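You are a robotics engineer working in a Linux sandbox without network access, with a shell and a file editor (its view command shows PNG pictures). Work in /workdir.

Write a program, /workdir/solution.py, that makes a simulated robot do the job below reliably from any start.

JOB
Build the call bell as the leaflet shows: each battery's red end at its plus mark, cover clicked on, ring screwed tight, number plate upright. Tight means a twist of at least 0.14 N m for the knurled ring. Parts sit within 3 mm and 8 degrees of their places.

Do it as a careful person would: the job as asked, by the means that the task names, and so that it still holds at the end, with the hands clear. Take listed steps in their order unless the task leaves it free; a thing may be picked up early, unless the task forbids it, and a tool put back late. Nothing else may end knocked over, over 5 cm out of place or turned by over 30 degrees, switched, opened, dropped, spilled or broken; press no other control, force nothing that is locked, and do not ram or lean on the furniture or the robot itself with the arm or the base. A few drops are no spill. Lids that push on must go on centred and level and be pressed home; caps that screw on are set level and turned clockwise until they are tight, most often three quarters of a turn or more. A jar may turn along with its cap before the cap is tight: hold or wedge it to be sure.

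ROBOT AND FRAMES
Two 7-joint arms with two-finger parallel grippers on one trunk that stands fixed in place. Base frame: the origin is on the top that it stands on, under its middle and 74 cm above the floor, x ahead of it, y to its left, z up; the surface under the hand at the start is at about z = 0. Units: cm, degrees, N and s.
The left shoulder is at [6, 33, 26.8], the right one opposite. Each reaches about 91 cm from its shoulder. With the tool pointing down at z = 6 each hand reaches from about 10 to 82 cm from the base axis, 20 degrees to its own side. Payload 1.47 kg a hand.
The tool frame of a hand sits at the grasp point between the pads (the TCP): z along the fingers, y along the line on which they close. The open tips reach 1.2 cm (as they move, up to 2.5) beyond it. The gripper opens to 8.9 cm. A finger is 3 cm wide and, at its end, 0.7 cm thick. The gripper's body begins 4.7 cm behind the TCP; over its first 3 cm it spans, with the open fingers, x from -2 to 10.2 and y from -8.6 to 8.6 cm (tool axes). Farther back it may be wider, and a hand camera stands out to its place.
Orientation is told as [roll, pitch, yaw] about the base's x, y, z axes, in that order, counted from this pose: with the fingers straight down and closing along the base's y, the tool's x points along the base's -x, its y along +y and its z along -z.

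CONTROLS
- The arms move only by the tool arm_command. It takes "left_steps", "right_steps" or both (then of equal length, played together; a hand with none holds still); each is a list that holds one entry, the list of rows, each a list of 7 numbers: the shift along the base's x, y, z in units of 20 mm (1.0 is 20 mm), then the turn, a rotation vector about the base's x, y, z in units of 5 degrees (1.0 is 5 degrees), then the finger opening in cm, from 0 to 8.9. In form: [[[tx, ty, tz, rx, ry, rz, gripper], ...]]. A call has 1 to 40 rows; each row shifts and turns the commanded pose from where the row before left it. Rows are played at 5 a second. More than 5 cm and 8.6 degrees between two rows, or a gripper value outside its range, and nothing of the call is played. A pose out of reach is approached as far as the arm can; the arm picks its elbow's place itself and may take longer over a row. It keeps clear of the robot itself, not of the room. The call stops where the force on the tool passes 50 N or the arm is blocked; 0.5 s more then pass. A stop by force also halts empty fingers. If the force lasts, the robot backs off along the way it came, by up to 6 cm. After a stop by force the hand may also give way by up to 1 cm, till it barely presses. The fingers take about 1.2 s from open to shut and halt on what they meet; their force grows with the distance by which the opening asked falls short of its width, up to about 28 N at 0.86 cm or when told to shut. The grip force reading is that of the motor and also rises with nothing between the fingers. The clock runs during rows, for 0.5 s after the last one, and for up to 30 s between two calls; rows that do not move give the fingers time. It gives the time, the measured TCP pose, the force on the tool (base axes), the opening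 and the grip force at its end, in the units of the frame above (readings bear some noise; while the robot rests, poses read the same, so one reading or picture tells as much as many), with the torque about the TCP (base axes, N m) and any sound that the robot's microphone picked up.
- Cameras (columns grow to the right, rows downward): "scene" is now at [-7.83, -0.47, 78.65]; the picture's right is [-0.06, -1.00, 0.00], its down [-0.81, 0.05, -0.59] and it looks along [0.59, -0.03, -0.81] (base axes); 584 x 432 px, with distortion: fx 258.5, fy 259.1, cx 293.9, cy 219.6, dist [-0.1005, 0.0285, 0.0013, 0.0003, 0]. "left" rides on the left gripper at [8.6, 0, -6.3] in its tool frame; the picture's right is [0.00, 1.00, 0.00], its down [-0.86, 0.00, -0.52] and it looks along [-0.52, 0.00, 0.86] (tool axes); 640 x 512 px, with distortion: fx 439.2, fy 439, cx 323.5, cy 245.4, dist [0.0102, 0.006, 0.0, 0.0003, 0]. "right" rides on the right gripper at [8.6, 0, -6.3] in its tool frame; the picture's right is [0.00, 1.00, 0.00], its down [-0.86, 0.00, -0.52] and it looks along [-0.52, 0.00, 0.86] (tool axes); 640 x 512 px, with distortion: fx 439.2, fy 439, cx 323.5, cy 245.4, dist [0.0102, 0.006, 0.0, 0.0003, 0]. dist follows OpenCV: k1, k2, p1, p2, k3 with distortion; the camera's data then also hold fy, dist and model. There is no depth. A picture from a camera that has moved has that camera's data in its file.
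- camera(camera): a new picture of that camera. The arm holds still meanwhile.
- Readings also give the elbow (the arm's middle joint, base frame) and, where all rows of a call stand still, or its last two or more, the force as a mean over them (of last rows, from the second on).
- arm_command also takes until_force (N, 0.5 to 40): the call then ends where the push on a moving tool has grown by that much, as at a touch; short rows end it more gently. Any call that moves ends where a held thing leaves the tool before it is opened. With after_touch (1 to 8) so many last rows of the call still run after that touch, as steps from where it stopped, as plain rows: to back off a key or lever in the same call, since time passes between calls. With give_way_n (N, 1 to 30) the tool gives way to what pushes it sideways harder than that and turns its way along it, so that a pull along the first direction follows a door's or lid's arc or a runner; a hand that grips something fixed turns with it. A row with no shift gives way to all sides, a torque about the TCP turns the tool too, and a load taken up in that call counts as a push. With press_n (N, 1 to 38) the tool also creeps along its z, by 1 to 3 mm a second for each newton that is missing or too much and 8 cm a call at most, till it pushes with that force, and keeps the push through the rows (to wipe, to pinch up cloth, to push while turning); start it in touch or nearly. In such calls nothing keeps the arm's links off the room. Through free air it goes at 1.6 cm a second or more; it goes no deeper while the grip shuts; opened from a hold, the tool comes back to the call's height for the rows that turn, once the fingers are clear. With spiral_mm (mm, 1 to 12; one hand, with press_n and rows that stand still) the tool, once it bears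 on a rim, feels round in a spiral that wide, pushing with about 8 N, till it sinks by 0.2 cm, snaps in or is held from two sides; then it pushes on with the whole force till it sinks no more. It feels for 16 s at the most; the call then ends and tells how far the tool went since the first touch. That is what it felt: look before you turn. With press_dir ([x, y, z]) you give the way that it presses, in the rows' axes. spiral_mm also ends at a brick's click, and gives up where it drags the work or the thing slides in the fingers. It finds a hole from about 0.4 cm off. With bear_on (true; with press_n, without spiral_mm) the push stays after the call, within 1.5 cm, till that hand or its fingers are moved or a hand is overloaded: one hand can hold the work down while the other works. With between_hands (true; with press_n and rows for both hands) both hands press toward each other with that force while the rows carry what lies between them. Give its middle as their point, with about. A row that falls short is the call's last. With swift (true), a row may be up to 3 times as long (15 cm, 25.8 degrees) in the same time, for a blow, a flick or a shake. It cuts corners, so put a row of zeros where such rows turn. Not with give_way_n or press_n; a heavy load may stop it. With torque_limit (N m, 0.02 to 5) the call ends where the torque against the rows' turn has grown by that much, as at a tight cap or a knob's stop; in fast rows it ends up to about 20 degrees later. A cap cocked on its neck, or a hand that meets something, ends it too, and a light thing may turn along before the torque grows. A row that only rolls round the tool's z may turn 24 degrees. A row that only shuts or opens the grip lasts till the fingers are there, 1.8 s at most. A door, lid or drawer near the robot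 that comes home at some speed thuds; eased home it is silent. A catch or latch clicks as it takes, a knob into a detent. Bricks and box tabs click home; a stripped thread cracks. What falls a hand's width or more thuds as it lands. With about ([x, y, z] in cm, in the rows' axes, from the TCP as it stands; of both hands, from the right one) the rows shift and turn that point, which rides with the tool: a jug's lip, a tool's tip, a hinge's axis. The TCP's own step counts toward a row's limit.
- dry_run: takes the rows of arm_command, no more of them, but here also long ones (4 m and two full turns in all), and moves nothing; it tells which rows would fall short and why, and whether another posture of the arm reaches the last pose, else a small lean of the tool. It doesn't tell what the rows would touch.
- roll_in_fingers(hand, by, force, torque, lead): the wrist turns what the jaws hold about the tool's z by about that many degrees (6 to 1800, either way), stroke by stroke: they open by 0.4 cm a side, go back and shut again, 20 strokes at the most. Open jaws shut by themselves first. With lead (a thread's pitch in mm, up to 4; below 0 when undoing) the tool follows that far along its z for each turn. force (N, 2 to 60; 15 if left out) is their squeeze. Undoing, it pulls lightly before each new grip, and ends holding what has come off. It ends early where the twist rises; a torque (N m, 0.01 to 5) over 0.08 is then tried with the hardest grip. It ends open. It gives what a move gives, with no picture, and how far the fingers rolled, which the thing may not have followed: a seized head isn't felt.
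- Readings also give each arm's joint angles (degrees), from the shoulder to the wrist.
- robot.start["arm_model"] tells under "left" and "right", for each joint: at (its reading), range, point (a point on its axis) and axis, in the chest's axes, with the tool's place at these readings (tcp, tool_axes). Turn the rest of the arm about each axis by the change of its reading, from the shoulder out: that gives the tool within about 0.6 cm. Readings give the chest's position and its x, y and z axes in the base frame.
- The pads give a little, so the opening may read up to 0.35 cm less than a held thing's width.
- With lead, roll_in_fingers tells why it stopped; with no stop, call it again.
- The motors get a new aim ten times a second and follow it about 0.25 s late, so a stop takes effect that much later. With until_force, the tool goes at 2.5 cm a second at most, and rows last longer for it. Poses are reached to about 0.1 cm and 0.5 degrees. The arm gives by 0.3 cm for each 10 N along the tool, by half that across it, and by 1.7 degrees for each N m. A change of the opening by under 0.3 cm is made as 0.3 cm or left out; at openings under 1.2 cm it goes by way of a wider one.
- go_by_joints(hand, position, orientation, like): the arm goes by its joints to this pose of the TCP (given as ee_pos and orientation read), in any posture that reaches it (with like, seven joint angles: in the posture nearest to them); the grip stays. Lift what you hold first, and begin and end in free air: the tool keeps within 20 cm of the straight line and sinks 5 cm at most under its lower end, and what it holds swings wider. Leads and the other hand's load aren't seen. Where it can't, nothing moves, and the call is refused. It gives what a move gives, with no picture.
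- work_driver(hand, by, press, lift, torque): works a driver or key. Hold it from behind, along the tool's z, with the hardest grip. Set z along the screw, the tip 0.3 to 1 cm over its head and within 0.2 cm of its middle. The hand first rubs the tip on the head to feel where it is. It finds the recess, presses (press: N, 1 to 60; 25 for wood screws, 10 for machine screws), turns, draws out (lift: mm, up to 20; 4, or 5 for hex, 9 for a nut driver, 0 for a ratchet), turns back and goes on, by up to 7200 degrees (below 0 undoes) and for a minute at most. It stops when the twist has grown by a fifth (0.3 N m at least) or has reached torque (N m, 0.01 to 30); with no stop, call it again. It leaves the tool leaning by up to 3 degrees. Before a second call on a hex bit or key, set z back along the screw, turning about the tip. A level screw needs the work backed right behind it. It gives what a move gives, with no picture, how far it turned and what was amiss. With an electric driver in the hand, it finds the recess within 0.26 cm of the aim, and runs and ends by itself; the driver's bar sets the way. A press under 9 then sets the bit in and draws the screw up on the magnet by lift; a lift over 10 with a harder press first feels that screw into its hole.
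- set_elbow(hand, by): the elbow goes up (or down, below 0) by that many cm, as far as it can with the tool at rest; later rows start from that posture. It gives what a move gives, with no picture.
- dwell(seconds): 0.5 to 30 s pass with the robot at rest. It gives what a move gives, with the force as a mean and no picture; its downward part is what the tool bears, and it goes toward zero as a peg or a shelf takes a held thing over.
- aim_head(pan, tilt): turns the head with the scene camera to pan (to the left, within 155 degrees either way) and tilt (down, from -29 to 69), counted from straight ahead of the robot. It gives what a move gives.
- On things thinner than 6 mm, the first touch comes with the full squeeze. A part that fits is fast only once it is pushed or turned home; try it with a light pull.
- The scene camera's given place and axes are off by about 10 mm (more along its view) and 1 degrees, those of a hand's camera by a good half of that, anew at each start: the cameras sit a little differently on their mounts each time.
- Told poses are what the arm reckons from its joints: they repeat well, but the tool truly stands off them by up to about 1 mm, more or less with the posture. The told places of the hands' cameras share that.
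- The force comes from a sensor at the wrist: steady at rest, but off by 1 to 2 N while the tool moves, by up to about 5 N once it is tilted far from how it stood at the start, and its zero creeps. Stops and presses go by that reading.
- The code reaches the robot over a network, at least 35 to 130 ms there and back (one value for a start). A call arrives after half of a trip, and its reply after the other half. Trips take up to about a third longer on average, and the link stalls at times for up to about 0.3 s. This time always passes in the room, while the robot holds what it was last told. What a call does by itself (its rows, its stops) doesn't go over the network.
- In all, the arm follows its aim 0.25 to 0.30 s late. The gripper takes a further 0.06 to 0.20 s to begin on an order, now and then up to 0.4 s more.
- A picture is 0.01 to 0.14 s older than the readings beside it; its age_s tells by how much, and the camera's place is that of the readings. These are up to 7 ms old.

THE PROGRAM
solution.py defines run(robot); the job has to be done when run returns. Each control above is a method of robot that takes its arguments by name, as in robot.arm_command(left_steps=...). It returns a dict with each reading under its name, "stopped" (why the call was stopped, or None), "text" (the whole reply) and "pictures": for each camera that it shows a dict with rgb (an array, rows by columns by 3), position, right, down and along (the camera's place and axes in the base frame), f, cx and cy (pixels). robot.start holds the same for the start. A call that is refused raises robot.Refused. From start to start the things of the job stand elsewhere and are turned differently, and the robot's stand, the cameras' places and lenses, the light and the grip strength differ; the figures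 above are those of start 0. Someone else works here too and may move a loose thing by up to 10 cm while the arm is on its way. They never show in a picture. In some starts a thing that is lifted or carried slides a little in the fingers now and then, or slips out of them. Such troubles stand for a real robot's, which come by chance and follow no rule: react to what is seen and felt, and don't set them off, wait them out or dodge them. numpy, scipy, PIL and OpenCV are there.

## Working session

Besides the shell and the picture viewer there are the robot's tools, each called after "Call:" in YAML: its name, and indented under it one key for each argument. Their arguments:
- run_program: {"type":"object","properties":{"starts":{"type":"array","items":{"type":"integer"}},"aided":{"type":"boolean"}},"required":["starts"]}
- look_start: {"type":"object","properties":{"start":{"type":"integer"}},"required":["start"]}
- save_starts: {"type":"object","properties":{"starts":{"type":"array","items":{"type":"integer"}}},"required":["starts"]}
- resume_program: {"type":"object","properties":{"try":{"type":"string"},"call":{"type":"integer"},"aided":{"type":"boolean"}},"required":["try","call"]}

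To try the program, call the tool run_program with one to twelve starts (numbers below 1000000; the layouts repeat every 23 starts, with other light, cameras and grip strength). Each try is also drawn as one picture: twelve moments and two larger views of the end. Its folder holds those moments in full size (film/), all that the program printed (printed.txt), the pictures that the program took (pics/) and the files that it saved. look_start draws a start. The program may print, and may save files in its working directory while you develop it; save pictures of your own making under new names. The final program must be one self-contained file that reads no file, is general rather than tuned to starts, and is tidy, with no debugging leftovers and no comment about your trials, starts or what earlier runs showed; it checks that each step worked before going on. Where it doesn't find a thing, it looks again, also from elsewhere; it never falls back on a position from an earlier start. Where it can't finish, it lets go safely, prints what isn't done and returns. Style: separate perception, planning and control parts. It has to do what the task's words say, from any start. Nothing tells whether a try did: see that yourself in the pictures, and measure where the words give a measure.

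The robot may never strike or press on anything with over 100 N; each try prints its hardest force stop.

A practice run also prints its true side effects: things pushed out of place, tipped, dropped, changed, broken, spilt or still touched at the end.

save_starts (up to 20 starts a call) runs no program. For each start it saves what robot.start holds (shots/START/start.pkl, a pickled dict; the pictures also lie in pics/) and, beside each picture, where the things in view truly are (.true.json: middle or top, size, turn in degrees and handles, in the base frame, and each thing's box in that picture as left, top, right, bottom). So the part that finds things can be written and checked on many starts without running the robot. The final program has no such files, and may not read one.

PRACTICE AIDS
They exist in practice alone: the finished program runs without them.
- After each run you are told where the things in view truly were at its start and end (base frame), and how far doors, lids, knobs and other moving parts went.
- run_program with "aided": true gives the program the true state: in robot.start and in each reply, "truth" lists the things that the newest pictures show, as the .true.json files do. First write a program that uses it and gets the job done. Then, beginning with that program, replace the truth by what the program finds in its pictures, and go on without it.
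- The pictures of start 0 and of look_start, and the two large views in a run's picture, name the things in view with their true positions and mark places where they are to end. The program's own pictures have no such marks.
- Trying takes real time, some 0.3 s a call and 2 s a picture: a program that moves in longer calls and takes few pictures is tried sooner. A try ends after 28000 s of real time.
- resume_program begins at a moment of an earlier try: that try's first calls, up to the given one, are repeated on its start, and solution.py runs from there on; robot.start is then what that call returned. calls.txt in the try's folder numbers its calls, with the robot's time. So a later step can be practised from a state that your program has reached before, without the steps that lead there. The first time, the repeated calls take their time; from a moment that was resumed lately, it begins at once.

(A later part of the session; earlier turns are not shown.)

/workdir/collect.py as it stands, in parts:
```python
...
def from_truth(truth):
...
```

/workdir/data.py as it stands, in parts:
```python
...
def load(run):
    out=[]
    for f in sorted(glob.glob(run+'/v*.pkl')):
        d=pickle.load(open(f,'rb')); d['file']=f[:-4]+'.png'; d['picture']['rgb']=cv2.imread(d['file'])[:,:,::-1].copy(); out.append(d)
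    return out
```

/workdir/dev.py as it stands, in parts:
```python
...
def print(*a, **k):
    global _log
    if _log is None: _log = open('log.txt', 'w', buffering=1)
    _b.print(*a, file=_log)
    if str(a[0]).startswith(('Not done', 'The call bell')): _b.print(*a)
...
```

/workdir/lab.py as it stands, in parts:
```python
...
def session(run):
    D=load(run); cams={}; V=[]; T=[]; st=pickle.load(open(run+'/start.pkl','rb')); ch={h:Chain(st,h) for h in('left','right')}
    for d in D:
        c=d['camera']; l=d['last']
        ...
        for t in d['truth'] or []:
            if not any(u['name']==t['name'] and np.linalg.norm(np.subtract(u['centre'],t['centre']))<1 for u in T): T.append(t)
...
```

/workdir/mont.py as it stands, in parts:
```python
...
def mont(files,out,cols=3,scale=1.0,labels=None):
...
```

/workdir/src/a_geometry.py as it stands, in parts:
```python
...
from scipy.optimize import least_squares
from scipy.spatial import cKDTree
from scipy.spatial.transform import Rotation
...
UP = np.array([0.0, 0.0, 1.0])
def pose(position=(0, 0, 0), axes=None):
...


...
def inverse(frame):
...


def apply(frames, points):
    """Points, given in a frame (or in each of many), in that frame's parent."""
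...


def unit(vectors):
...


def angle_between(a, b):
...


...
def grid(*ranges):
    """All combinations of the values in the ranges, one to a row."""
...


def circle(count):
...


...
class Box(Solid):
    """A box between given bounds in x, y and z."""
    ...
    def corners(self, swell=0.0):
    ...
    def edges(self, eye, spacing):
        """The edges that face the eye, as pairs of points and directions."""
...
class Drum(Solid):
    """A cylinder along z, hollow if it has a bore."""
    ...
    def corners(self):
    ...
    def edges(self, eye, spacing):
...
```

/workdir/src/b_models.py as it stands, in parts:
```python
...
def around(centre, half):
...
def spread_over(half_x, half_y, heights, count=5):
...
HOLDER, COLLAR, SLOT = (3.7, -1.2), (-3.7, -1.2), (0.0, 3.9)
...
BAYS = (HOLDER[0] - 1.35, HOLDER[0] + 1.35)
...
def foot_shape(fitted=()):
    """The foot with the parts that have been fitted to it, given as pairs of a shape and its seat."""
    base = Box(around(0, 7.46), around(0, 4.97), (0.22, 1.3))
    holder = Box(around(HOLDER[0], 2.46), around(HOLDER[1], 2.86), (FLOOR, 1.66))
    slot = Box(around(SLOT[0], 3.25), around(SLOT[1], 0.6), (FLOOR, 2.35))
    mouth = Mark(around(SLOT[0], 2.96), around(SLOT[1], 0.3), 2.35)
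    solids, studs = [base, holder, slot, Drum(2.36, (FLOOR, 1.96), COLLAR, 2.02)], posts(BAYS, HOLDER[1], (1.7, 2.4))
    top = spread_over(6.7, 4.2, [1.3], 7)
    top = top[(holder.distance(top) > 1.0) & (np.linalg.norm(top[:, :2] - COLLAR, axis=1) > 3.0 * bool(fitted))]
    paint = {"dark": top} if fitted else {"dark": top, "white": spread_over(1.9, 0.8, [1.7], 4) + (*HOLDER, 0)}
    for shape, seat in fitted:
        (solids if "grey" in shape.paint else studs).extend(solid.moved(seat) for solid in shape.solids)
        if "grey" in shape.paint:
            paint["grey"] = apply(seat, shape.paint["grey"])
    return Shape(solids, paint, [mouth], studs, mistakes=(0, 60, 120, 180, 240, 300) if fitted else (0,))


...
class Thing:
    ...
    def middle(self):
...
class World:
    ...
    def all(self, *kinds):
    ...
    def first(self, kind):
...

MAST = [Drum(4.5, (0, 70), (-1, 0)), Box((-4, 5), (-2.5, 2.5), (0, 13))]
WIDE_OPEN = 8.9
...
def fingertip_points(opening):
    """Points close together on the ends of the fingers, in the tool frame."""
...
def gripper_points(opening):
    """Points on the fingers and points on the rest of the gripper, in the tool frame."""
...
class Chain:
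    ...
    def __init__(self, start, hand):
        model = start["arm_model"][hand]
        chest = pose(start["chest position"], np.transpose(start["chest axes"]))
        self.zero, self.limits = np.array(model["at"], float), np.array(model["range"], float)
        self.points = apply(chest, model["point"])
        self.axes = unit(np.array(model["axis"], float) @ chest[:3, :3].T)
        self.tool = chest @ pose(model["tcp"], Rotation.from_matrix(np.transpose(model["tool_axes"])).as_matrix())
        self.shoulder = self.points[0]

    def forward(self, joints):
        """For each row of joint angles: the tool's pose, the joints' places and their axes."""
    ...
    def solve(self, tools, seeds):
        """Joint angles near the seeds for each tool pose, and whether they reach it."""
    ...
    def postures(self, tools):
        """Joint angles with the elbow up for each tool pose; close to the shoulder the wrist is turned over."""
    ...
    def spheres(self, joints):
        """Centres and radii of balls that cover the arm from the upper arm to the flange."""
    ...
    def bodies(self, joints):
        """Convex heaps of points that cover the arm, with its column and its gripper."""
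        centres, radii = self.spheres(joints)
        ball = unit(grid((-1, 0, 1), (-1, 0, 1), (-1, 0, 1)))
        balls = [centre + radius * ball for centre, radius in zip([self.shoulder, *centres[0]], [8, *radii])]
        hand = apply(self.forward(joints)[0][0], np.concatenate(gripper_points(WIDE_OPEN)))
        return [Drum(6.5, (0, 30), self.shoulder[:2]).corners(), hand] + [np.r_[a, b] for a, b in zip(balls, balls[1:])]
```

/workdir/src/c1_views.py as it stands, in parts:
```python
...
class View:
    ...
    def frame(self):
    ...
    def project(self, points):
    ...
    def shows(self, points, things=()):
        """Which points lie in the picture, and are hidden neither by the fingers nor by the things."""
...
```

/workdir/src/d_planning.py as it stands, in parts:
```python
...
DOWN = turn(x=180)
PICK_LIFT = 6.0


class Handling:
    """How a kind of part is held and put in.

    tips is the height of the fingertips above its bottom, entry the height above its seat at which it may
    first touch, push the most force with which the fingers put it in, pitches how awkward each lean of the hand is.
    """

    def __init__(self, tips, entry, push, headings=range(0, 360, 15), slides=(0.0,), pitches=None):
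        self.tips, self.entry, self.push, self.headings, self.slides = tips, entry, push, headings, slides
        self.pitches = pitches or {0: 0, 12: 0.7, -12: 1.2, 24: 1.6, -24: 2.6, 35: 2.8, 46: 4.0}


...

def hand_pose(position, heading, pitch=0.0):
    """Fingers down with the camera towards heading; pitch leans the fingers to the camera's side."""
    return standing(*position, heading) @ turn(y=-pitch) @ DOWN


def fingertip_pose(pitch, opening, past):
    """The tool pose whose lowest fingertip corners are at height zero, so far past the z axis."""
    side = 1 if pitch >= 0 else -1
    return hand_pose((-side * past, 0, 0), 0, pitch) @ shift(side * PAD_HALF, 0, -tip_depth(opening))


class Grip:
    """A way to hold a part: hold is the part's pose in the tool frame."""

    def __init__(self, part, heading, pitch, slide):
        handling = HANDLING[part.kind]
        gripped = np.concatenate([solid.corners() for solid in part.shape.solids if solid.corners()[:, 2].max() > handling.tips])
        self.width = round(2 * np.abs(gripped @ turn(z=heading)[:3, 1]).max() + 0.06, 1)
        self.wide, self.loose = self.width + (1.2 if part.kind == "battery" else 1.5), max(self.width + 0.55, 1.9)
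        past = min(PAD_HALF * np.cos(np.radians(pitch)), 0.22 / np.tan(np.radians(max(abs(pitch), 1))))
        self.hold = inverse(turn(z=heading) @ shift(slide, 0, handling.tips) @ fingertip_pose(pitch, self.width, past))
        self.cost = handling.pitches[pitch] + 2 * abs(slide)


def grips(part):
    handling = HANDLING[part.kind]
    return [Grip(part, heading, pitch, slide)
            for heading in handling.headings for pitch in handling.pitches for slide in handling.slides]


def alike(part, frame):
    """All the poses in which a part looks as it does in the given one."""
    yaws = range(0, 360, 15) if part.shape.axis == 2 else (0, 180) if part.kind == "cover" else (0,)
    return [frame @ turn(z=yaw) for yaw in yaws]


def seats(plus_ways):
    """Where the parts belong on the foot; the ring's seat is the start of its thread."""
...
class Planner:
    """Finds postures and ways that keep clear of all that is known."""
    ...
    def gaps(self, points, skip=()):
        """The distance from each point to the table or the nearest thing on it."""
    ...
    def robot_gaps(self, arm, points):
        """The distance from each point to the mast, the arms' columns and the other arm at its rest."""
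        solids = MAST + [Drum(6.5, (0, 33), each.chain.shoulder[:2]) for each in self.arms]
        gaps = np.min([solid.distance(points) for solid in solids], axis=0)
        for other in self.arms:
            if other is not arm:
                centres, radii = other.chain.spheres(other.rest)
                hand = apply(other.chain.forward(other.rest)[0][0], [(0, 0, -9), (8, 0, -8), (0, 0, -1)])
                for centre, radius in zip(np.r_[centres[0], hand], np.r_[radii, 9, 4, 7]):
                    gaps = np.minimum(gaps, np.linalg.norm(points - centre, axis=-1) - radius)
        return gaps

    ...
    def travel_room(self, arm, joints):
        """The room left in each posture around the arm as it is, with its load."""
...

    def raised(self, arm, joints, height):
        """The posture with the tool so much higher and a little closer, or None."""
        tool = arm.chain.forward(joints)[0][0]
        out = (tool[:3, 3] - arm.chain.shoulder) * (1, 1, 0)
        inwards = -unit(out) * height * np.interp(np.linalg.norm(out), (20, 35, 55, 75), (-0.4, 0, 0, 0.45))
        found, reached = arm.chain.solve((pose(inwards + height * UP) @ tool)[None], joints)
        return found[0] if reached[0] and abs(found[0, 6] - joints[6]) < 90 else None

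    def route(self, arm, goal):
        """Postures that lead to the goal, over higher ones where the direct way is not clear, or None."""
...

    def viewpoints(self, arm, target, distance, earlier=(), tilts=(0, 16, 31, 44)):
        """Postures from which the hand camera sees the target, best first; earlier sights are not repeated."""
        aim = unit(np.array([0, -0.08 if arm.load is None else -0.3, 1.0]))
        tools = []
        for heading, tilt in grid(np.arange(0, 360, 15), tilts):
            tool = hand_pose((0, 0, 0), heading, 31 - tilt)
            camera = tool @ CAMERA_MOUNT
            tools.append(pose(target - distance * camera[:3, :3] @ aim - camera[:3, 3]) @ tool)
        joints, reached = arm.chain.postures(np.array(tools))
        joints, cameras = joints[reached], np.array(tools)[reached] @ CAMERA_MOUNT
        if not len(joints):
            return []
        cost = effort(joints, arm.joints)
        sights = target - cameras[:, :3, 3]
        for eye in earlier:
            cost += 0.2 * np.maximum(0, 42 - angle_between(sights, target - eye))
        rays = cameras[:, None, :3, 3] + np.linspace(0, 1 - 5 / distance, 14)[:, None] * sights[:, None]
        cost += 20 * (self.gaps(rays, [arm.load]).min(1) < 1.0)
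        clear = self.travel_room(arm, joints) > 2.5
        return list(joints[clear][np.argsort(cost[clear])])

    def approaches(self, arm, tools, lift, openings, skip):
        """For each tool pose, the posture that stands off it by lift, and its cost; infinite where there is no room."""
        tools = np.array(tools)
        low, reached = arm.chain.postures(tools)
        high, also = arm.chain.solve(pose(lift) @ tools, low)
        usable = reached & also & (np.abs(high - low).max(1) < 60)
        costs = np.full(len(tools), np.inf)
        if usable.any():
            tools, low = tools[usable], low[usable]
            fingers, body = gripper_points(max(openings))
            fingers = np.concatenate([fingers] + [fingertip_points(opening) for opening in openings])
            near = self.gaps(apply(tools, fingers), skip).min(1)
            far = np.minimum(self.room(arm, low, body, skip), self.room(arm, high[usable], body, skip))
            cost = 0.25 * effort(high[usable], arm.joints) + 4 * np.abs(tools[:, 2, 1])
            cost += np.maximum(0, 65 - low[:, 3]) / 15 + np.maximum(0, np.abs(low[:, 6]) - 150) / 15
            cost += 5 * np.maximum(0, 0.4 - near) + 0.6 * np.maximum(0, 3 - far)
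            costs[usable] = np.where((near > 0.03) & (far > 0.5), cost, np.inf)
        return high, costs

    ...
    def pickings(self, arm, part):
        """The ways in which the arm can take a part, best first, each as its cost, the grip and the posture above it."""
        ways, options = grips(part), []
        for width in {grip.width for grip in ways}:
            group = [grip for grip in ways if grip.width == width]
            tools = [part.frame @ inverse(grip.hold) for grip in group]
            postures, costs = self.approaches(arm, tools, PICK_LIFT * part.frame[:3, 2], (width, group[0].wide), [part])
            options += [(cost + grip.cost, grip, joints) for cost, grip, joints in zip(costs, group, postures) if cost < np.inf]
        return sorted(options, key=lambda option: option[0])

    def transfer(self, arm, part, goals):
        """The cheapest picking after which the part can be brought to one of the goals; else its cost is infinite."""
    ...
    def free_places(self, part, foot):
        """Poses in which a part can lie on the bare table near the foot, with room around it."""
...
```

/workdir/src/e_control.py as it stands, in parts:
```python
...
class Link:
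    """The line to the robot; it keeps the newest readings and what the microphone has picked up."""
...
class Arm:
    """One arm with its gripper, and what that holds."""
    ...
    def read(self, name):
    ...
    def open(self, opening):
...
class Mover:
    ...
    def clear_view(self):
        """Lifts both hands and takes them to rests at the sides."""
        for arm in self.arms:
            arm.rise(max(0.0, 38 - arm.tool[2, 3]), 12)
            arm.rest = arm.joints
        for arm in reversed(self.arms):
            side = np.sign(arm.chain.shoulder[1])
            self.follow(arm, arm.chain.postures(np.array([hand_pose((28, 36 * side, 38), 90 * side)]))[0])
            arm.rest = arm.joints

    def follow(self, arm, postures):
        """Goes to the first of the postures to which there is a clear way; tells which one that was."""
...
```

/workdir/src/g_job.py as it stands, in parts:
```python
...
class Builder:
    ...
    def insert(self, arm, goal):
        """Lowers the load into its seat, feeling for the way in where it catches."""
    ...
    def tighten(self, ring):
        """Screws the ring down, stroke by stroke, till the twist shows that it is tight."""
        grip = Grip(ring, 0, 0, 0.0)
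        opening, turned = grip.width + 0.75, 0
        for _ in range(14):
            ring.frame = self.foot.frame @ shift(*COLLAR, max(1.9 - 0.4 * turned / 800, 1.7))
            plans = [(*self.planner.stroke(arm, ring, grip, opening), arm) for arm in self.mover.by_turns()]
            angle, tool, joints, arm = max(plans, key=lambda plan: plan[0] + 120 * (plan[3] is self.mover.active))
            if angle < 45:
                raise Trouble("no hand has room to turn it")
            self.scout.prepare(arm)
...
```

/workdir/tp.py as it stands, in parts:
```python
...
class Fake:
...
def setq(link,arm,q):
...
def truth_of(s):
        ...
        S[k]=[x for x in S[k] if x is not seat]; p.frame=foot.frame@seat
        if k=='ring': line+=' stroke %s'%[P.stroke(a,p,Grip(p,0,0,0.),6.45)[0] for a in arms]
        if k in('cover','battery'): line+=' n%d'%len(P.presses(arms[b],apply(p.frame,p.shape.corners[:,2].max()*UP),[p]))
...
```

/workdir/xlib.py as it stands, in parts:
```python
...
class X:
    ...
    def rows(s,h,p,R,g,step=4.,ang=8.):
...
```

View /workdir/v/a.png

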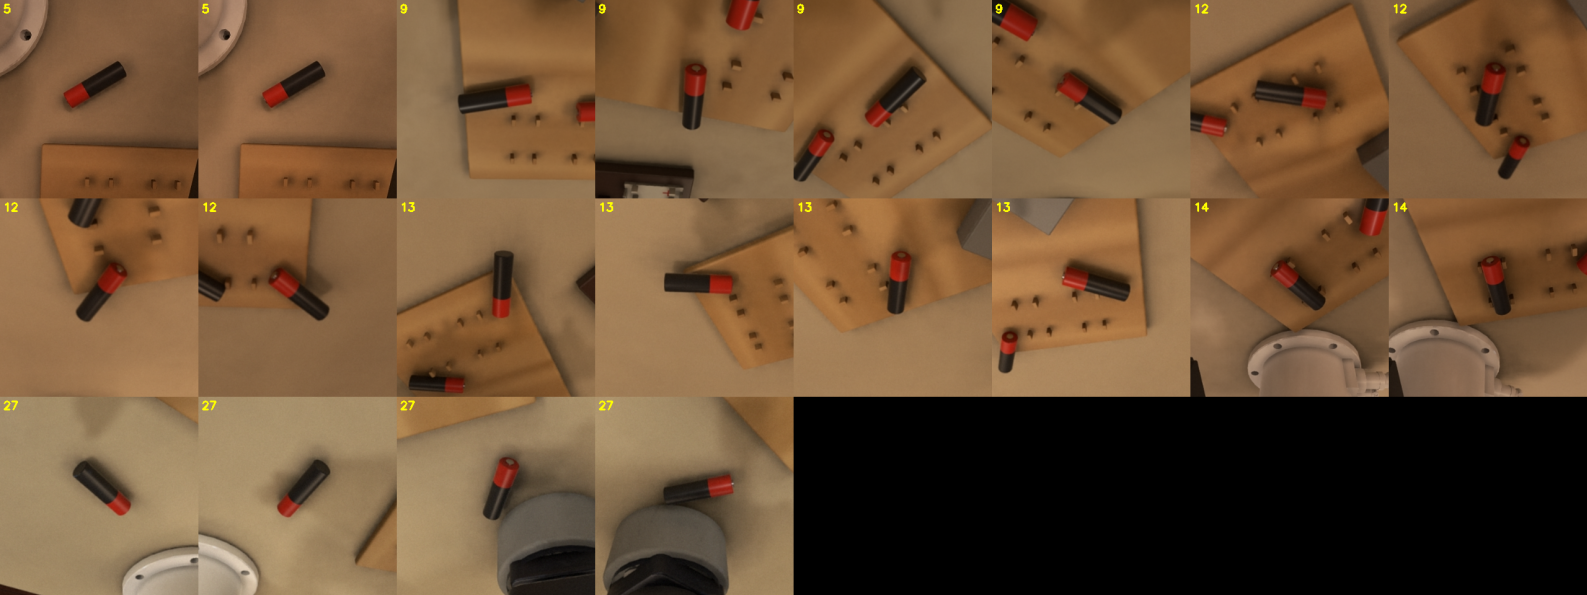

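```bash
cd /workdir && cat > t2.py <<'E'
from tp import *
cal=pickle.load(open('cal.pkl','rb')); ims=[]
def show(v,solids):
    im=(255*(cv2.imread(v.file)/255.)**.65).astype(np.uint8)
    for s in solids:
        for p,_ in s.edges(v.eye,.5):
            p=p[apply(inverse(v.frame),p)[:,2]>2]
            for u in v.project(p): cv2.circle(im,tuple(int(x) for x in u),1,(255,255,0),-1)
    return im
S=MAST+[Drum(6.5,(0,33),(6,33)),Drum(6.5,(0,33),(6,-33))]
for r in RUNS:
    s=int(r.split('start')[1])
    if s not in (14,27,2): continue
    cams,V,T=session(r); cams['left'].error=cal[r,'left'][0]
    if s==27: ims+=[show(v,S) for v in V if v.tag=='battery'][2:]+[show(V[0],S)]
    if s==14: ims+=[show(v,S) for v in V if v.tag=='battery'][:1]
    sv=[v for v in V if v.tag=='survey' and v.shows(np.array([[3.,0,3]]))[0]]
    if s!=27: ims+=[show(v,S) for v in sv[:1]]
mont(ims,'v/a.png',3,.85)
E
python t2.py
```

```text
(no output)
```

View /workdir/v/a.png

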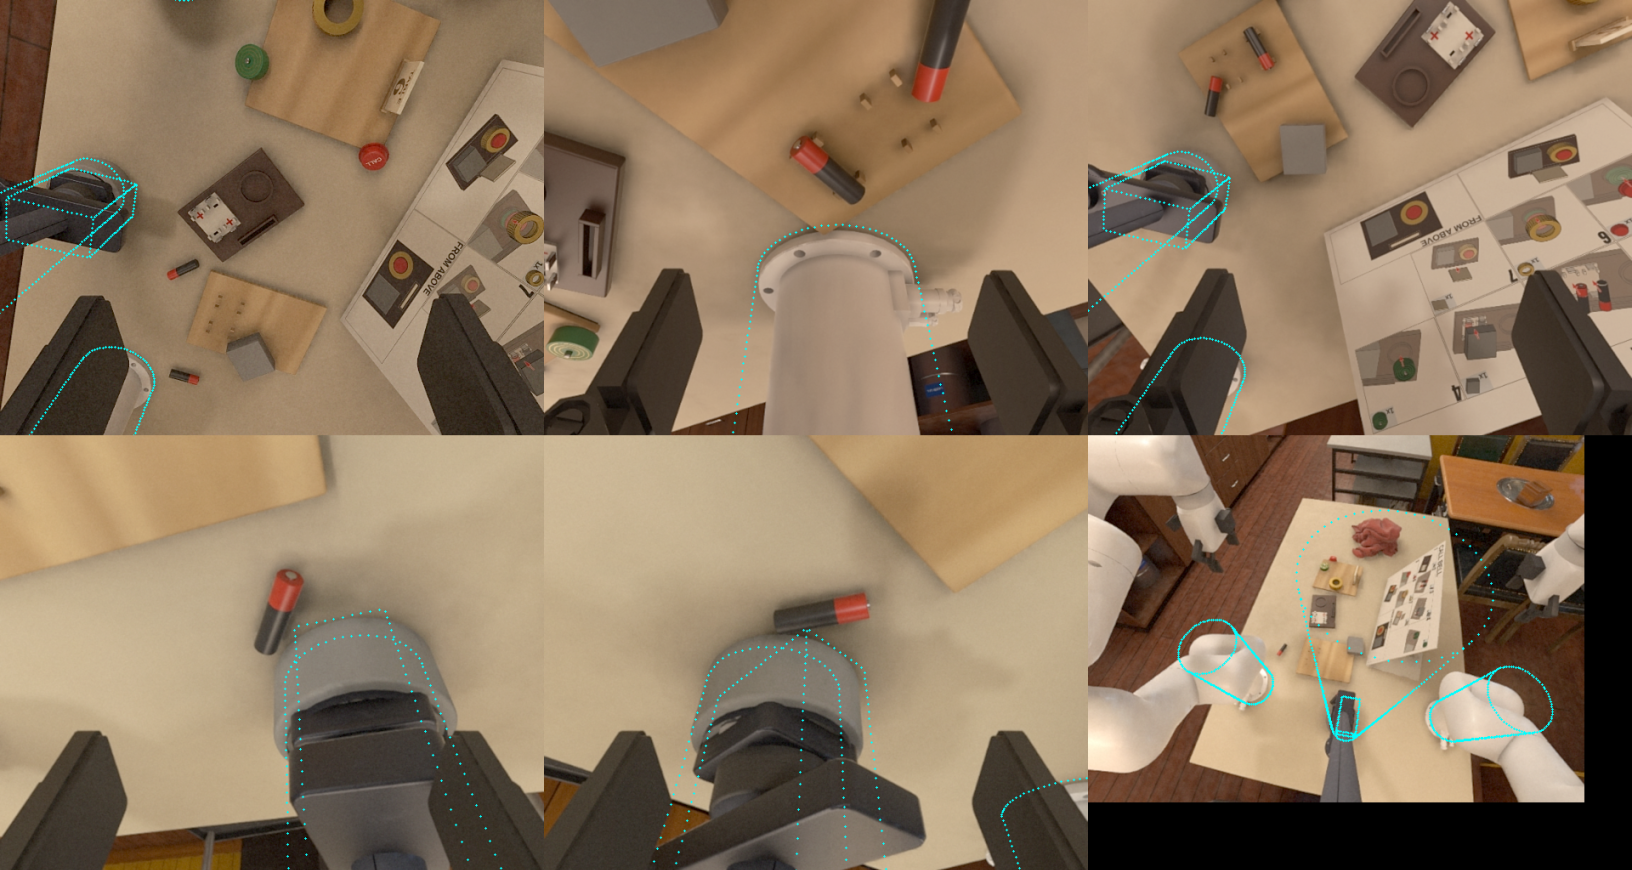

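```bash
cd /workdir && cat > t2.py <<'E'
from tp import *
cal=pickle.load(open('cal.pkl','rb')); ims=[]
def show(v,box,z,solids=()):
    im=(255*(cv2.imread(v.file)/255.)**.5).astype(np.uint8)
    x,y,w,h=box; im=cv2.resize(im[y:y+h,x:x+w],None,fx=z,fy=z,interpolation=cv2.INTER_CUBIC)
    for s in solids:
        for p,_ in s.edges(v.eye,.5):
            p=p[apply(inverse(v.frame),p)[:,2]>2]
            for u in (v.project(p)-(x,y))*z: cv2.circle(im,tuple(int(x) for x in u),1,(255,255,0),-1)
    return im
S=[Drum(4.55,(0,4.5)),Drum(2.6,(4.5,9)),Box((-4,6.3),(-2.2,2.2),(8.5,10.7))]
for r in RUNS:
    s=int(r.split('start')[1])
    if s not in (14,27,2,18,5): continue
    cams,V,T=session(r); cams['left'].error=cal[r,'left'][0]
    if s==27: ims+=[show(v,b,1.4,S) for v,b in zip([v for v in V if v.tag=='battery'][2:],[(270,190,370,320),(120,190,370,320)])]
    else:
      sv=[v for v in V if v.name=='left' and v.shows(np.array([[3.,0,3],[0,0,16]])).all()]
      for v in sv[:1]:
        c=v.project(np.array([0,0,10.])); x,y=np.clip(c-(92,80),0,(455,352)).astype(int); ims.append(show(v,(x,y,185,160),2.8,S)); print(s,v.eye)
mont(ims,'v/a.png',3,1)
E
python t2.py
```

```text
2 [20.64 21.64 50.3 ]
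14 [19.91 21.36 51.29]
18 [20.59 21.76 49.42]
```

View /workdir/v/a.png

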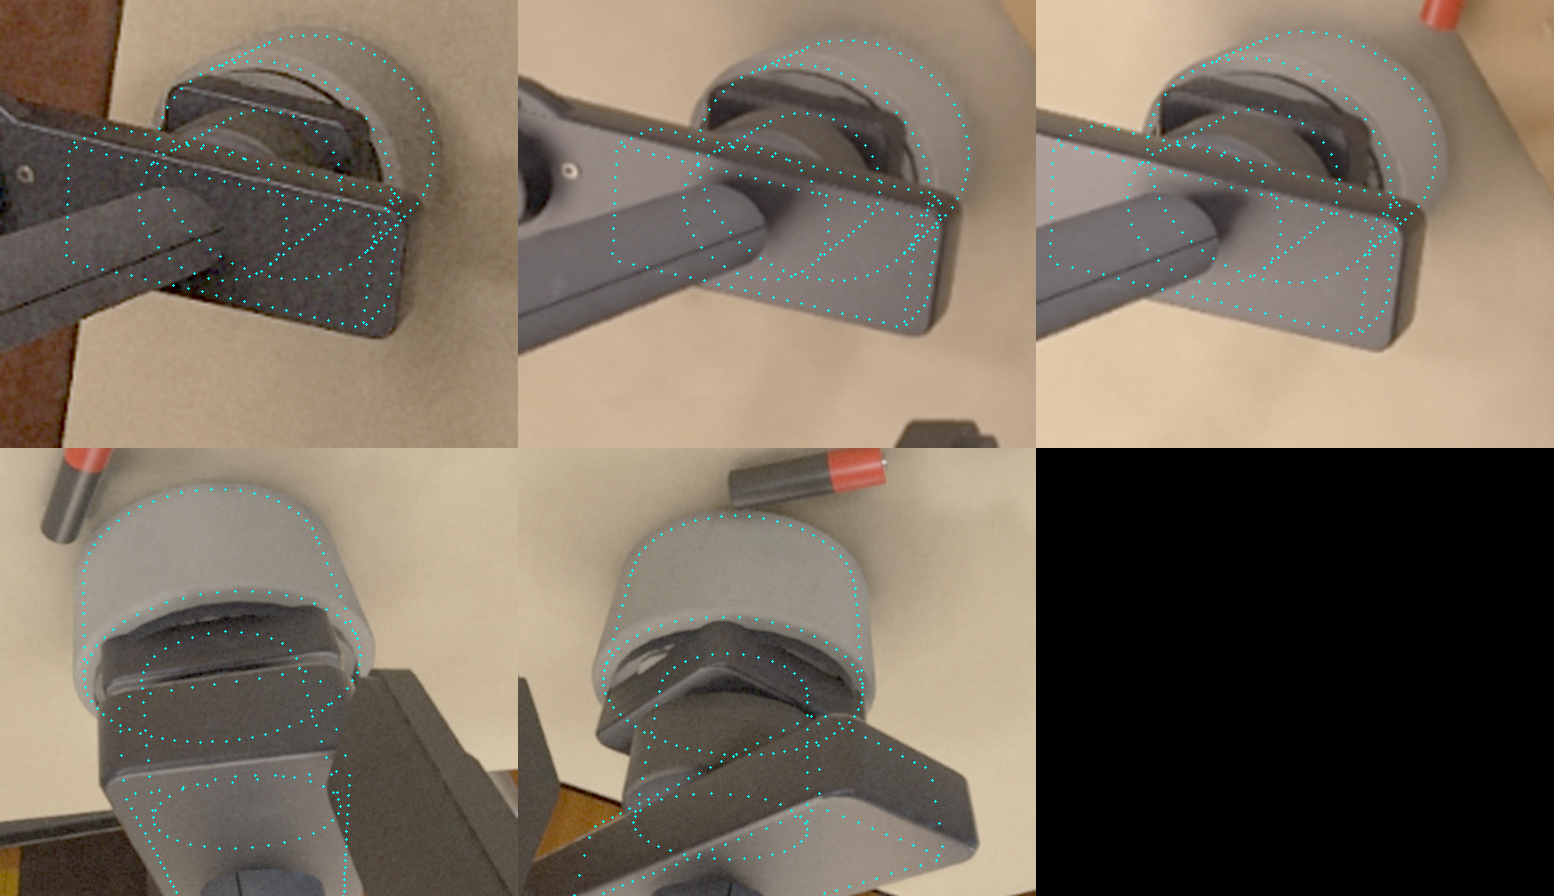

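```bash
cd /workdir && python - <<'E'
p='src/b_models.py'; s=open(p).read()
s=s.replace('''MAST = [Drum(4.5, (0, 70), (-1, 0)), Box((-4, 5), (-2.5, 2.5), (0, 13))]''','''MAST = [Drum(4.8, (0, 4.8)), Drum(4.2, (4.8, 8)), Box((-14, 7.1), (-2.6, 2.6), (8, 10.8)), Box((-10, 2.2), (-2.2, 2.2), (10.8, 70))]''')
s=s.replace('''    top = spread_over(6.7, 4.2, [1.3], 7)
''','''    studs += [Box(around(bay, 0.45), around(HOLDER[1] + end, 0.1), (1.7, 2.7)) for bay, end in grid(BAYS, (-2.62, 2.62))]
    top = spread_over(6.7, 4.2, [1.3], 7)
''')
s=s.replace('''        self.shoulder = self.points[0]
''','''        self.shoulder = self.points[0]
        self.column = [Drum(radius, zs, self.shoulder[:2]) for radius, zs in ((6.4, (0, 1.3)), (5.0, (1.3, 14)), (6.5, (14, 33)))]
''')
s=s.replace("return [Drum(6.5, (0, 30), self.shoulder[:2]).corners(), hand] + [np.r_[a, b] for a, b in zip(balls, balls[1:])]","column = np.concatenate([solid.corners() for solid in self.column])\n        return [column, hand] + [np.r_[a, b] for a, b in zip(balls, balls[1:])]")
open(p,'w').write(s)
p='src/d_planning.py'; s=open(p).read()
i=s.index('class Handling'); j=s.index('def hand_pose')
s=s[:i]+'''LEANS = {0: 0, 12: 0.7, -12: 1.2, 24: 1.6, -24: 2.6, 35: 2.8, 46: 4.0}
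CORNER_LEANS = {25: 0, 34: 0.8, 17: 1, 44: 2, -25: 1.5, -17: 2, 0: 4}


def holds(headings, leans, slides=(0.0,), extra=0.0):
    """Ways to take hold: the hand's heading, its lean, its slide along the part, and how awkward that is."""
    return [(heading, lean, slide, cost + 2 * abs(slide) + extra)
            for heading in headings for lean, cost in leans.items() for slide in slides]


class Handling:
    """How a kind of part is held and put in.

    tips is the height of the fingertips above its bottom, entry the height above its seat at which it may
    first touch, push the most force with which the fingers put it in.
    """

    def __init__(self, tips, entry, push, ways):
        self.tips, self.entry, self.push, self.ways = tips, entry, push, ways


ALL_ROUND = range(0, 360, 15)
HANDLING = {
    "battery": Handling(0.14, 1.0, 18, holds((0, 180), CORNER_LEANS, (0, -0.5, 0.5, -1.1, 1.1, -1.7, 1.7))
                        + holds((90, 270), {**LEANS, 55: 5.0}, extra=2.0)),
    "cover": Handling(0.6, 1.7, 18, holds((0, 90, 180, 270), LEANS, (0, -1, 1))),
    "module": Handling(0.8, 0.6, 12, holds(ALL_ROUND, LEANS)),
    "button": Handling(0.45, 0.4, 0, holds(ALL_ROUND, LEANS)),
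    "ring": Handling(0.75, 2.6, 9, holds(ALL_ROUND, LEANS)),
    "plate": Handling(3.6, 1.0, 16, holds((0, 180), LEANS)),
}


'''+s[j:]
s=s.replace("PICK_LIFT = 6.0\n\n\n","PICK_LIFT = 6.0\n")
s=s.replace("def __init__(self, part, heading, pitch, slide):","def __init__(self, part, heading=0, pitch=0, slide=0.0, cost=0.0):")
s=s.replace("self.cost = handling.pitches[pitch] + 2 * abs(slide)","self.cost = cost")
s=s.replace("self.width + (1.2 if part.kind == \"battery\" else 1.5)","self.width + (0.9 if part.kind == \"battery\" else 1.4)")
i=s.index('def grips(part)'); j=s.index('def alike')
s=s[:i]+s[j:]
s=s.replace("ways, options = grips(part), []","ways, options = [Grip(part, *way) for way in HANDLING[part.kind].ways], []")
s=s.replace("solids = MAST + [Drum(6.5, (0, 33), each.chain.shoulder[:2]) for each in self.arms]","solids = MAST + [solid for each in self.arms for solid in each.chain.column]")
s=s.replace('''            near = self.gaps(apply(tools, fingers), skip).min(1)
''','''            fingers = apply(tools, fingers)
            near = np.minimum(self.gaps(fingers, skip), self.robot_gaps(arm, fingers[:, :1] * 0 + fingers[:, ::20].mean(1, keepdims=True)) + 9).min(1)
''') if False else s
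s=s.replace('''            near = self.gaps(apply(tools, fingers), skip).min(1)
''','''            fingers = apply(tools, fingers)
            near = np.minimum(self.gaps(fingers, skip).min(1), self.robot_gaps(arm, fingers[:, ::7]).min(1) - 0.6)
''')
open(p,'w').write(s)
p='src/g_job.py'; s=open(p).read()
s=s.replace("Grip(ring, 0, 0, 0.0)","Grip(ring)")
open(p,'w').write(s)
E
cat > t2.py <<'E'
from tp import *
for s in map(int,sys.argv[1:]):
    st=pickle.load(open(f'shots/{s}/start.pkl','rb')); link=Link(Fake(st)); arms=[Arm(link,h) for h in('left','right')]
    T=truth_of(s); w=from_truth(T); w.unseen=0; P=Planner(w,arms); t0=time.time()
    for a in arms:
        sd=np.sign(a.chain.shoulder[1]); a.rest=a.chain.postures(np.array([hand_pose((28,36*sd,38),90*sd)]))[0][0]; setq(link,a,a.rest)
    foot=w.first('foot'); S=seats([1,-1])
    for p in w.all('battery'):
        if abs(p.frame[2,3]-.8)<.05: p.frame[2,3]=1
        line='%d %s'%(s,p.middle[:2].round())
        for goals in ([foot.frame@x for x in S['battery']],P.free_places(p,foot)):
          line+=' ||'
          for a in arms:
            c,g,q=P.transfer(a,p,goals); line+=' %s %.1f'%(a.hand[0],c)
            if g: line+=' (w%.1f p%.0f c%.1f %s r%s)'%(g.width,angle_between(g.hold[:3,2],-UP),g.cost,'FLIP' if abs(q[4])>80 else '',P.route(a,q) is not None and 1)
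        print(line,'%.0fs'%(time.time()-t0),flush=True)
E
export OMP_NUM_THREADS=1; (python t2.py 2 4 5 7 9 12 > /tmp/o1 2>&1 &  python t2.py 13 14 16 18 22 > /tmp/o2 2>&1; wait); cat /tmp/o1 /tmp/o2
```

```text
2 [14. -9.] || l 5.1 (w1.4 p25 c0.0  r1) r 6.2 (w1.4 p25 c0.0 FLIP r1) || l 4.7 (w1.4 p25 c0.0  r1) r 5.4 (w1.4 p25 c0.0 FLIP r1) 4s
2 [ 17. -29.] || l 10.4 (w1.4 p44 c2.0  rFalse) r inf || l 8.4 (w1.4 p44 c2.0  rFalse) r 12.1 (w4.9 p46 c6.0 FLIP r1) 7s
4 [20. 26.] || l 5.6 (w1.4 p25 c1.5  r1) r 4.5 (w1.4 p25 c0.0  r1) || l 5.1 (w1.4 p25 c1.5  r1) r 4.1 (w1.4 p25 c0.0  r1) 2s
4 [7. 3.] || l inf r inf || l inf r inf 3s
5 [ 12. -23.] || l inf r inf || l 7.0 (w1.4 p25 c2.2  rFalse) r inf 2s
5 [ 16. -34.] || l inf r inf || l inf r inf 3s
7 [36. 16.] || l 4.4 (w1.4 p25 c0.0  r1) r 4.3 (w1.4 p25 c0.0  r1) || l 4.0 (w1.4 p25 c0.0  r1) r 4.0 (w1.4 p25 c0.0  r1) 3s
7 [19. 26.] || l 4.8 (w1.4 p25 c0.0 FLIP r1) r inf || l 4.3 (w1.4 p25 c0.0 FLIP r1) r 6.2 (w4.9 p0 c2.0  rFalse) 6s
9 [28. 14.] || l 4.3 (w1.4 p25 c0.0  r1) r 4.6 (w1.4 p25 c0.0  r1) || l 4.1 (w1.4 p25 c0.0  r1) r 4.2 (w1.4 p25 c0.0  r1) 3s
9 [20. 15.] || l 9.2 (w1.4 p44 c3.0 FLIP rFalse) r inf || l 7.0 (w4.9 p12 c2.7  r1) r 5.9 (w1.4 p25 c2.2  r1) 8s
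12 [33. 15.] || l 10.6 (w1.4 p44 c3.0 FLIP r1) r 9.0 (w1.4 p44 c3.0  rFalse) || l 8.3 (w1.4 p25 c3.7  r1) r 6.7 (w1.4 p25 c2.2  r1) 3s
12 [26. 19.] || l 5.8 (w1.4 p17 c1.0 FLIP r1) r 4.7 (w1.4 p25 c0.0  r1) || l 5.3 (w1.4 p17 c1.0 FLIP r1) r 4.5 (w1.4 p25 c0.0  r1) 6s
13 [39. 19.] || l 4.2 (w1.4 p25 c0.0  r1) r 5.1 (w1.4 p17 c1.0  r1) || l 3.8 (w1.4 p25 c0.0  r1) r 3.9 (w1.4 p25 c0.0  r1) 3s
13 [29. 13.] || l inf r inf || l 5.5 (w4.9 p0 c2.0  r1) r 6.6 (w4.9 p12 c2.7  r1) 7s
14 [ 7. 20.] || l inf r 6.6 (w1.4 p25 c1.5  r1) || l 7.7 (w1.4 p34 c0.8 FLIP rFalse) r 6.7 (w1.4 p34 c0.8  rFalse) 5s
14 [ 2. 13.] || l 7.3 (w1.4 p17 c1.0 FLIP rFalse) r inf || l 6.9 (w1.4 p17 c1.0 FLIP rFalse) r 10.1 (w4.9 p35 c4.8  r1) 9s
16 [28. 20.] || l 4.9 (w1.4 p25 c0.0 FLIP r1) r 5.9 (w1.4 p17 c1.0  r1) || l 4.6 (w1.4 p25 c0.0 FLIP r1) r 4.1 (w1.4 p25 c0.0  r1) 4s
16 [19. 20.] || l inf r inf || l inf r inf 6s
18 [13. 22.] || l 5.5 (w1.4 p25 c0.0 FLIP r1) r 5.1 (w1.4 p25 c0.0  rFalse) || l 4.7 (w1.4 p25 c0.0 FLIP r1) r 4.4 (w1.4 p25 c0.0  rFalse) 4s
18 [5. 9.] || l 6.6 (w1.4 p25 c1.5 FLIP rFalse) r inf || l 6.5 (w1.4 p25 c1.5 FLIP rFalse) r inf 7s
22 [36. 13.] || l 7.9 (w1.4 p34 c1.8  r1) r 8.7 (w1.4 p34 c1.8  r1) || l 5.6 (w4.9 p0 c2.0  r1) r 6.3 (w1.4 p25 c2.2  r1) 5s
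22 [29. 17.] || l 4.5 (w1.4 p25 c0.0  r1) r 4.6 (w1.4 p25 c0.0  r1) || l 4.0 (w1.4 p25 c0.0  r1) r 4.3 (w1.4 p25 c0.0  r1) 8s
```

```bash
cd /workdir && python - <<'E'
p='src/d_planning.py'; s=open(p).read()
i=s.index('    def raised('); j=s.index('    def viewpoints(')
s=s[:i]+'''    def detours(self, arm, ends):
        """Postures by which a way may lead: drawn back from either end, and high ones with either end's wrist."""
        postures = []
        for joints in ends:
            tool = arm.chain.forward(joints)[0][0]
            ways = (UP, -tool[:3, 2], unit(UP + unit((45, 0, 0) - tool[:3, 3] * (1, 1, 0))))
            tools = [pose(length * way) @ tool for way in ways for length in (4, 9, 17, 27)]
            found, reached = arm.chain.solve(np.array(tools), joints)
            postures += list(found[reached & (np.abs(found[:, 6] - joints[6]) < 90)])
            for first, second, fourth in grid((ends[0][0], ends[1][0], 0), (-25, 5), (85, 120)):
                postures.append([first, second, joints[2] / 2, fourth, *joints[4:]])
        return postures

    def route(self, arm, goal):
        """Postures that lead to the goal by the shortest clear way, or None."""
        ends = np.array([arm.joints, goal])
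        end_places, end_rooms = arm.chain.forward(ends)[0][:, :3, 3], self.travel_room(arm, ends)

        def clear(postures):
            away = np.linalg.norm(arm.chain.forward(postures)[0][:, None, :3, 3] - end_places, axis=2)
            return self.travel_room(arm, postures) >= np.minimum(3.5, (end_rooms - 0.3 + 0.2 * away).min(1))

        @lru_cache(None)
        def open_leg(a, b):
            path = np.linspace(stops[a], stops[b], int(np.abs(stops[b] - stops[a]).max() / 3) + 3)
            return clear(path[::4]).all() and clear(path).all()

        stops = ends
        if open_leg(0, 1):
            return self.in_short_legs(arm, ends)
        detours = np.array(self.detours(arm, ends))
        stops = np.r_[ends, detours[clear(detours)]]
        lengths = np.linalg.norm((stops[:, None] - stops) * (1, 1, 1, 1, 0.6, 0.6, 0.3), axis=2) + 20
        for _ in range(150):
            before, path = dijkstra(lengths, indices=0, return_predecessors=True)[1], [1]
            if before[1] < 0:
                break
            while path[0]:
                path.insert(0, int(before[path[0]]))
            blocked = next((leg for leg in zip(path, path[1:]) if not open_leg(*leg)), None)
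            if blocked is None:
                return self.in_short_legs(arm, stops[path])
            lengths[blocked] = lengths[blocked[::-1]] = np.inf
        return None

    def in_short_legs(self, arm, stops):
        """The stops after the first, with more between them wherever the tool would swing wide."""
        result = []
        for a, b in zip(stops, stops[1:]):
            places = arm.chain.forward(np.linspace(a, b, 9))[0][:, :3, 3]
            swing = np.linalg.norm(places - np.linspace(places[0], places[-1], 9), axis=1).max()
            sink = places[[0, -1], 2].min() - places[:, 2].min()
            result += self.in_short_legs(arm, [a, (a + b) / 2, b]) if swing > 15 or sink > 3.5 else [b]
        return result

'''+s[j:]
s=s.replace("holds((90, 270), {**LEANS, 55: 5.0}, extra=2.0))","holds((90, 270), {**LEANS, 55: 5.0}, extra=2.0) + holds((90, 270), {0: 0}, (-1, 1), 2.0))")
s=s.replace('''def fingertip_pose(''','''def rest_pose(arm):
    """Where a hand waits: high up and out to its own side."""
    side = np.sign(arm.chain.shoulder[1])
    return hand_pose((19, 60 * side, 42), 90 * side)


def fingertip_pose(''')
open(p,'w').write(s)
p='src/a_geometry.py'; s=open(p).read()
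s=s.replace("from scipy.spatial import cKDTree","from scipy.sparse.csgraph import dijkstra\nfrom scipy.spatial import cKDTree")
open(p,'w').write(s)
p='src/e_control.py'; s=open(p).read()
s=s.replace('''            side = np.sign(arm.chain.shoulder[1])
            self.follow(arm, arm.chain.postures(np.array([hand_pose((28, 36 * side, 38), 90 * side)]))[0])
''','''            self.follow(arm, arm.chain.postures(rest_pose(arm)[None])[0])
''')
open(p,'w').write(s)
for p in('tp.py','t2.py'):
    s=open(p).read(); s=s.replace("np.array([hand_pose((28,36*sd,38),90*sd)])","rest_pose(a)[None]"); open(p,'w').write(s.replace("Grip(p,0,0,0.)","Grip(p)"))
s=open('t2.py').read()
s=s.replace("        line='%d %s'","        if p.middle[0]>21: continue\n        line='%d %s'")
s+='''        if c==np.inf:
          for a in arms:
            G=[Grip(p,*x) for x in HANDLING['battery'].ways]; tools=np.array([p.frame@inverse(g.hold) for g in G]); q,ok=a.chain.postures(tools); rows=[]
            for g,x,t,qq in zip(np.array(G)[ok],np.array(HANDLING['battery'].ways)[ok],tools[ok],q[ok]):
                f,b=gripper_points(g.wide); c_,r_=a.chain.spheres(qq)
                near=P.gaps(apply(t,fingertip_points(g.wide)),[p]).min()
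                if near>0.03: rows.append([*x[:3],P.robot_gaps(a,apply(t,f)).min(),P.robot_gaps(a,apply(t,b)).min(),P.gaps(apply(t,b),[p]).min(),(P.robot_gaps(a,c_[:,3:])-r_[3:]).min(),(P.gaps(c_,[p])-r_).min()])
            rows.sort(key=lambda r:-min(r[3:])); print('    ',a.hand,ok.sum(),len(rows),np.round(rows[:2],1).tolist())
'''
open('t2.py','w').write(s)
E
export OMP_NUM_THREADS=1; (python t2.py 2 4 5 7 9 > /tmp/o1 2>&1 &  python t2.py 14 16 18 > /tmp/o2 2>&1; wait); cat /tmp/o1 /tmp/o2
```

```text
2 [14. -9.] || l 5.1 (w1.4 p25 c0.0  r1) r 5.7 (w1.4 p25 c0.0 FLIP r1) || l 4.7 (w1.4 p25 c0.0  r1) r 5.2 (w1.4 p25 c0.0 FLIP r1) 4s
2 [ 17. -29.] || l 5.7 (w1.4 p25 c1.5  r1) r inf || l 5.6 (w1.4 p25 c1.5  r1) r 12.3 (w4.9 p46 c6.0 FLIP r1) 6s
4 [20. 26.] || l 5.7 (w1.4 p25 c1.5  r1) r 4.3 (w1.4 p25 c0.0  r1) || l 5.2 (w1.4 p25 c1.5  r1) r 4.0 (w1.4 p25 c0.0  r1) 2s
4 [7. 3.] || l inf r inf || l inf r inf 3s
     left 115 115 [[0.0, 34.0, -1.7, 0.9, -0.2, 1.8, 4.8, 0.2], [90.0, 46.0, 0.0, -0.4, 1.0, 1.3, 2.9, 6.7]]
     right 116 116 [[0.0, 34.0, -1.7, 0.9, -0.2, 1.8, 4.8, 0.2], [180.0, -17.0, 1.7, 0.9, -0.5, 1.1, 0.3, 4.3]]
5 [ 12. -23.] || l inf r inf || l 7.3 (w1.4 p25 c2.2  r1) r inf 2s
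     left 110 110 [[90.0, -24.0, 0.0, 2.2, 3.1, 1.6, 5.0, 9.9], [270.0, 46.0, 0.0, 2.9, 1.9, 1.3, 9.7, 6.4]]
     right 52 52 [[0.0, 17.0, 0.0, 2.8, 1.2, 3.1, 1.5, 12.3], [180.0, -17.0, 0.0, 2.8, 1.2, 3.1, 1.4, 12.3]]
5 [ 16. -34.] || l inf r inf || l 9.3 (w1.4 p17 c4.2  r1) r inf 4s
     left 89 89 [[0.0, -17.0, 1.7, 3.6, 2.8, 3.3, 3.4, 12.3], [0.0, -17.0, 1.1, 3.0, 2.3, 3.3, 2.9, 12.3]]
     right 13 13 [[270.0, 55.0, 0.0, 0.0, -0.2, 0.9, 5.7, 0.8], [90.0, 55.0, 0.0, -0.0, -0.4, 1.9, 5.5, 3.2]]
7 [19. 26.] || l 4.9 (w1.4 p25 c0.0 FLIP r1) r 5.3 (w1.4 p25 c0.0  r1) || l 4.5 (w1.4 p25 c0.0 FLIP r1) r 4.9 (w1.4 p25 c0.0  r1) 2s
9 [20. 15.] || l 9.1 (w1.4 p44 c3.0 FLIP rFalse) r inf || l 7.1 (w1.4 p25 c2.2  r1) r 6.2 (w4.9 p0 c2.0  r1) 6s
14 [ 7. 20.] || l inf r 6.9 (w1.4 p34 c0.8  r1) || l 7.8 (w1.4 p34 c0.8 FLIP r1) r 6.7 (w1.4 p34 c0.8  r1) 4s
14 [ 2. 13.] || l 7.2 (w1.4 p17 c1.0 FLIP r1) r inf || l 6.8 (w1.4 p17 c1.0 FLIP r1) r 10.0 (w4.9 p35 c4.8  r1) 10s
16 [19. 20.] || l inf r inf || l inf r 8.4 (w4.9 p0 c4.0  r1) 2s
18 [13. 22.] || l 5.5 (w1.4 p25 c0.0 FLIP r1) r 4.6 (w1.4 p25 c0.0  r1) || l 4.9 (w1.4 p25 c0.0 FLIP r1) r 4.4 (w1.4 p25 c0.0  r1) 3s
18 [5. 9.] || l 6.7 (w1.4 p25 c1.5 FLIP r1) r inf || l 6.8 (w1.4 p25 c1.5 FLIP r1) r inf 5s
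     left 57 38 [[180.0, -17.0, -1.1, 1.9, 2.3, 2.5, 3.2, 11.6], [180.0, -17.0, -1.7, 1.3, 1.9, 2.6, 2.5, 11.6]]
     right 82 53 [[270.0, 55.0, 0.0, 1.6, 0.2, 1.3, 6.8, 4.4], [270.0, 46.0, 0.0, 1.5, -0.3, 1.7, 5.7, 6.3]]
```

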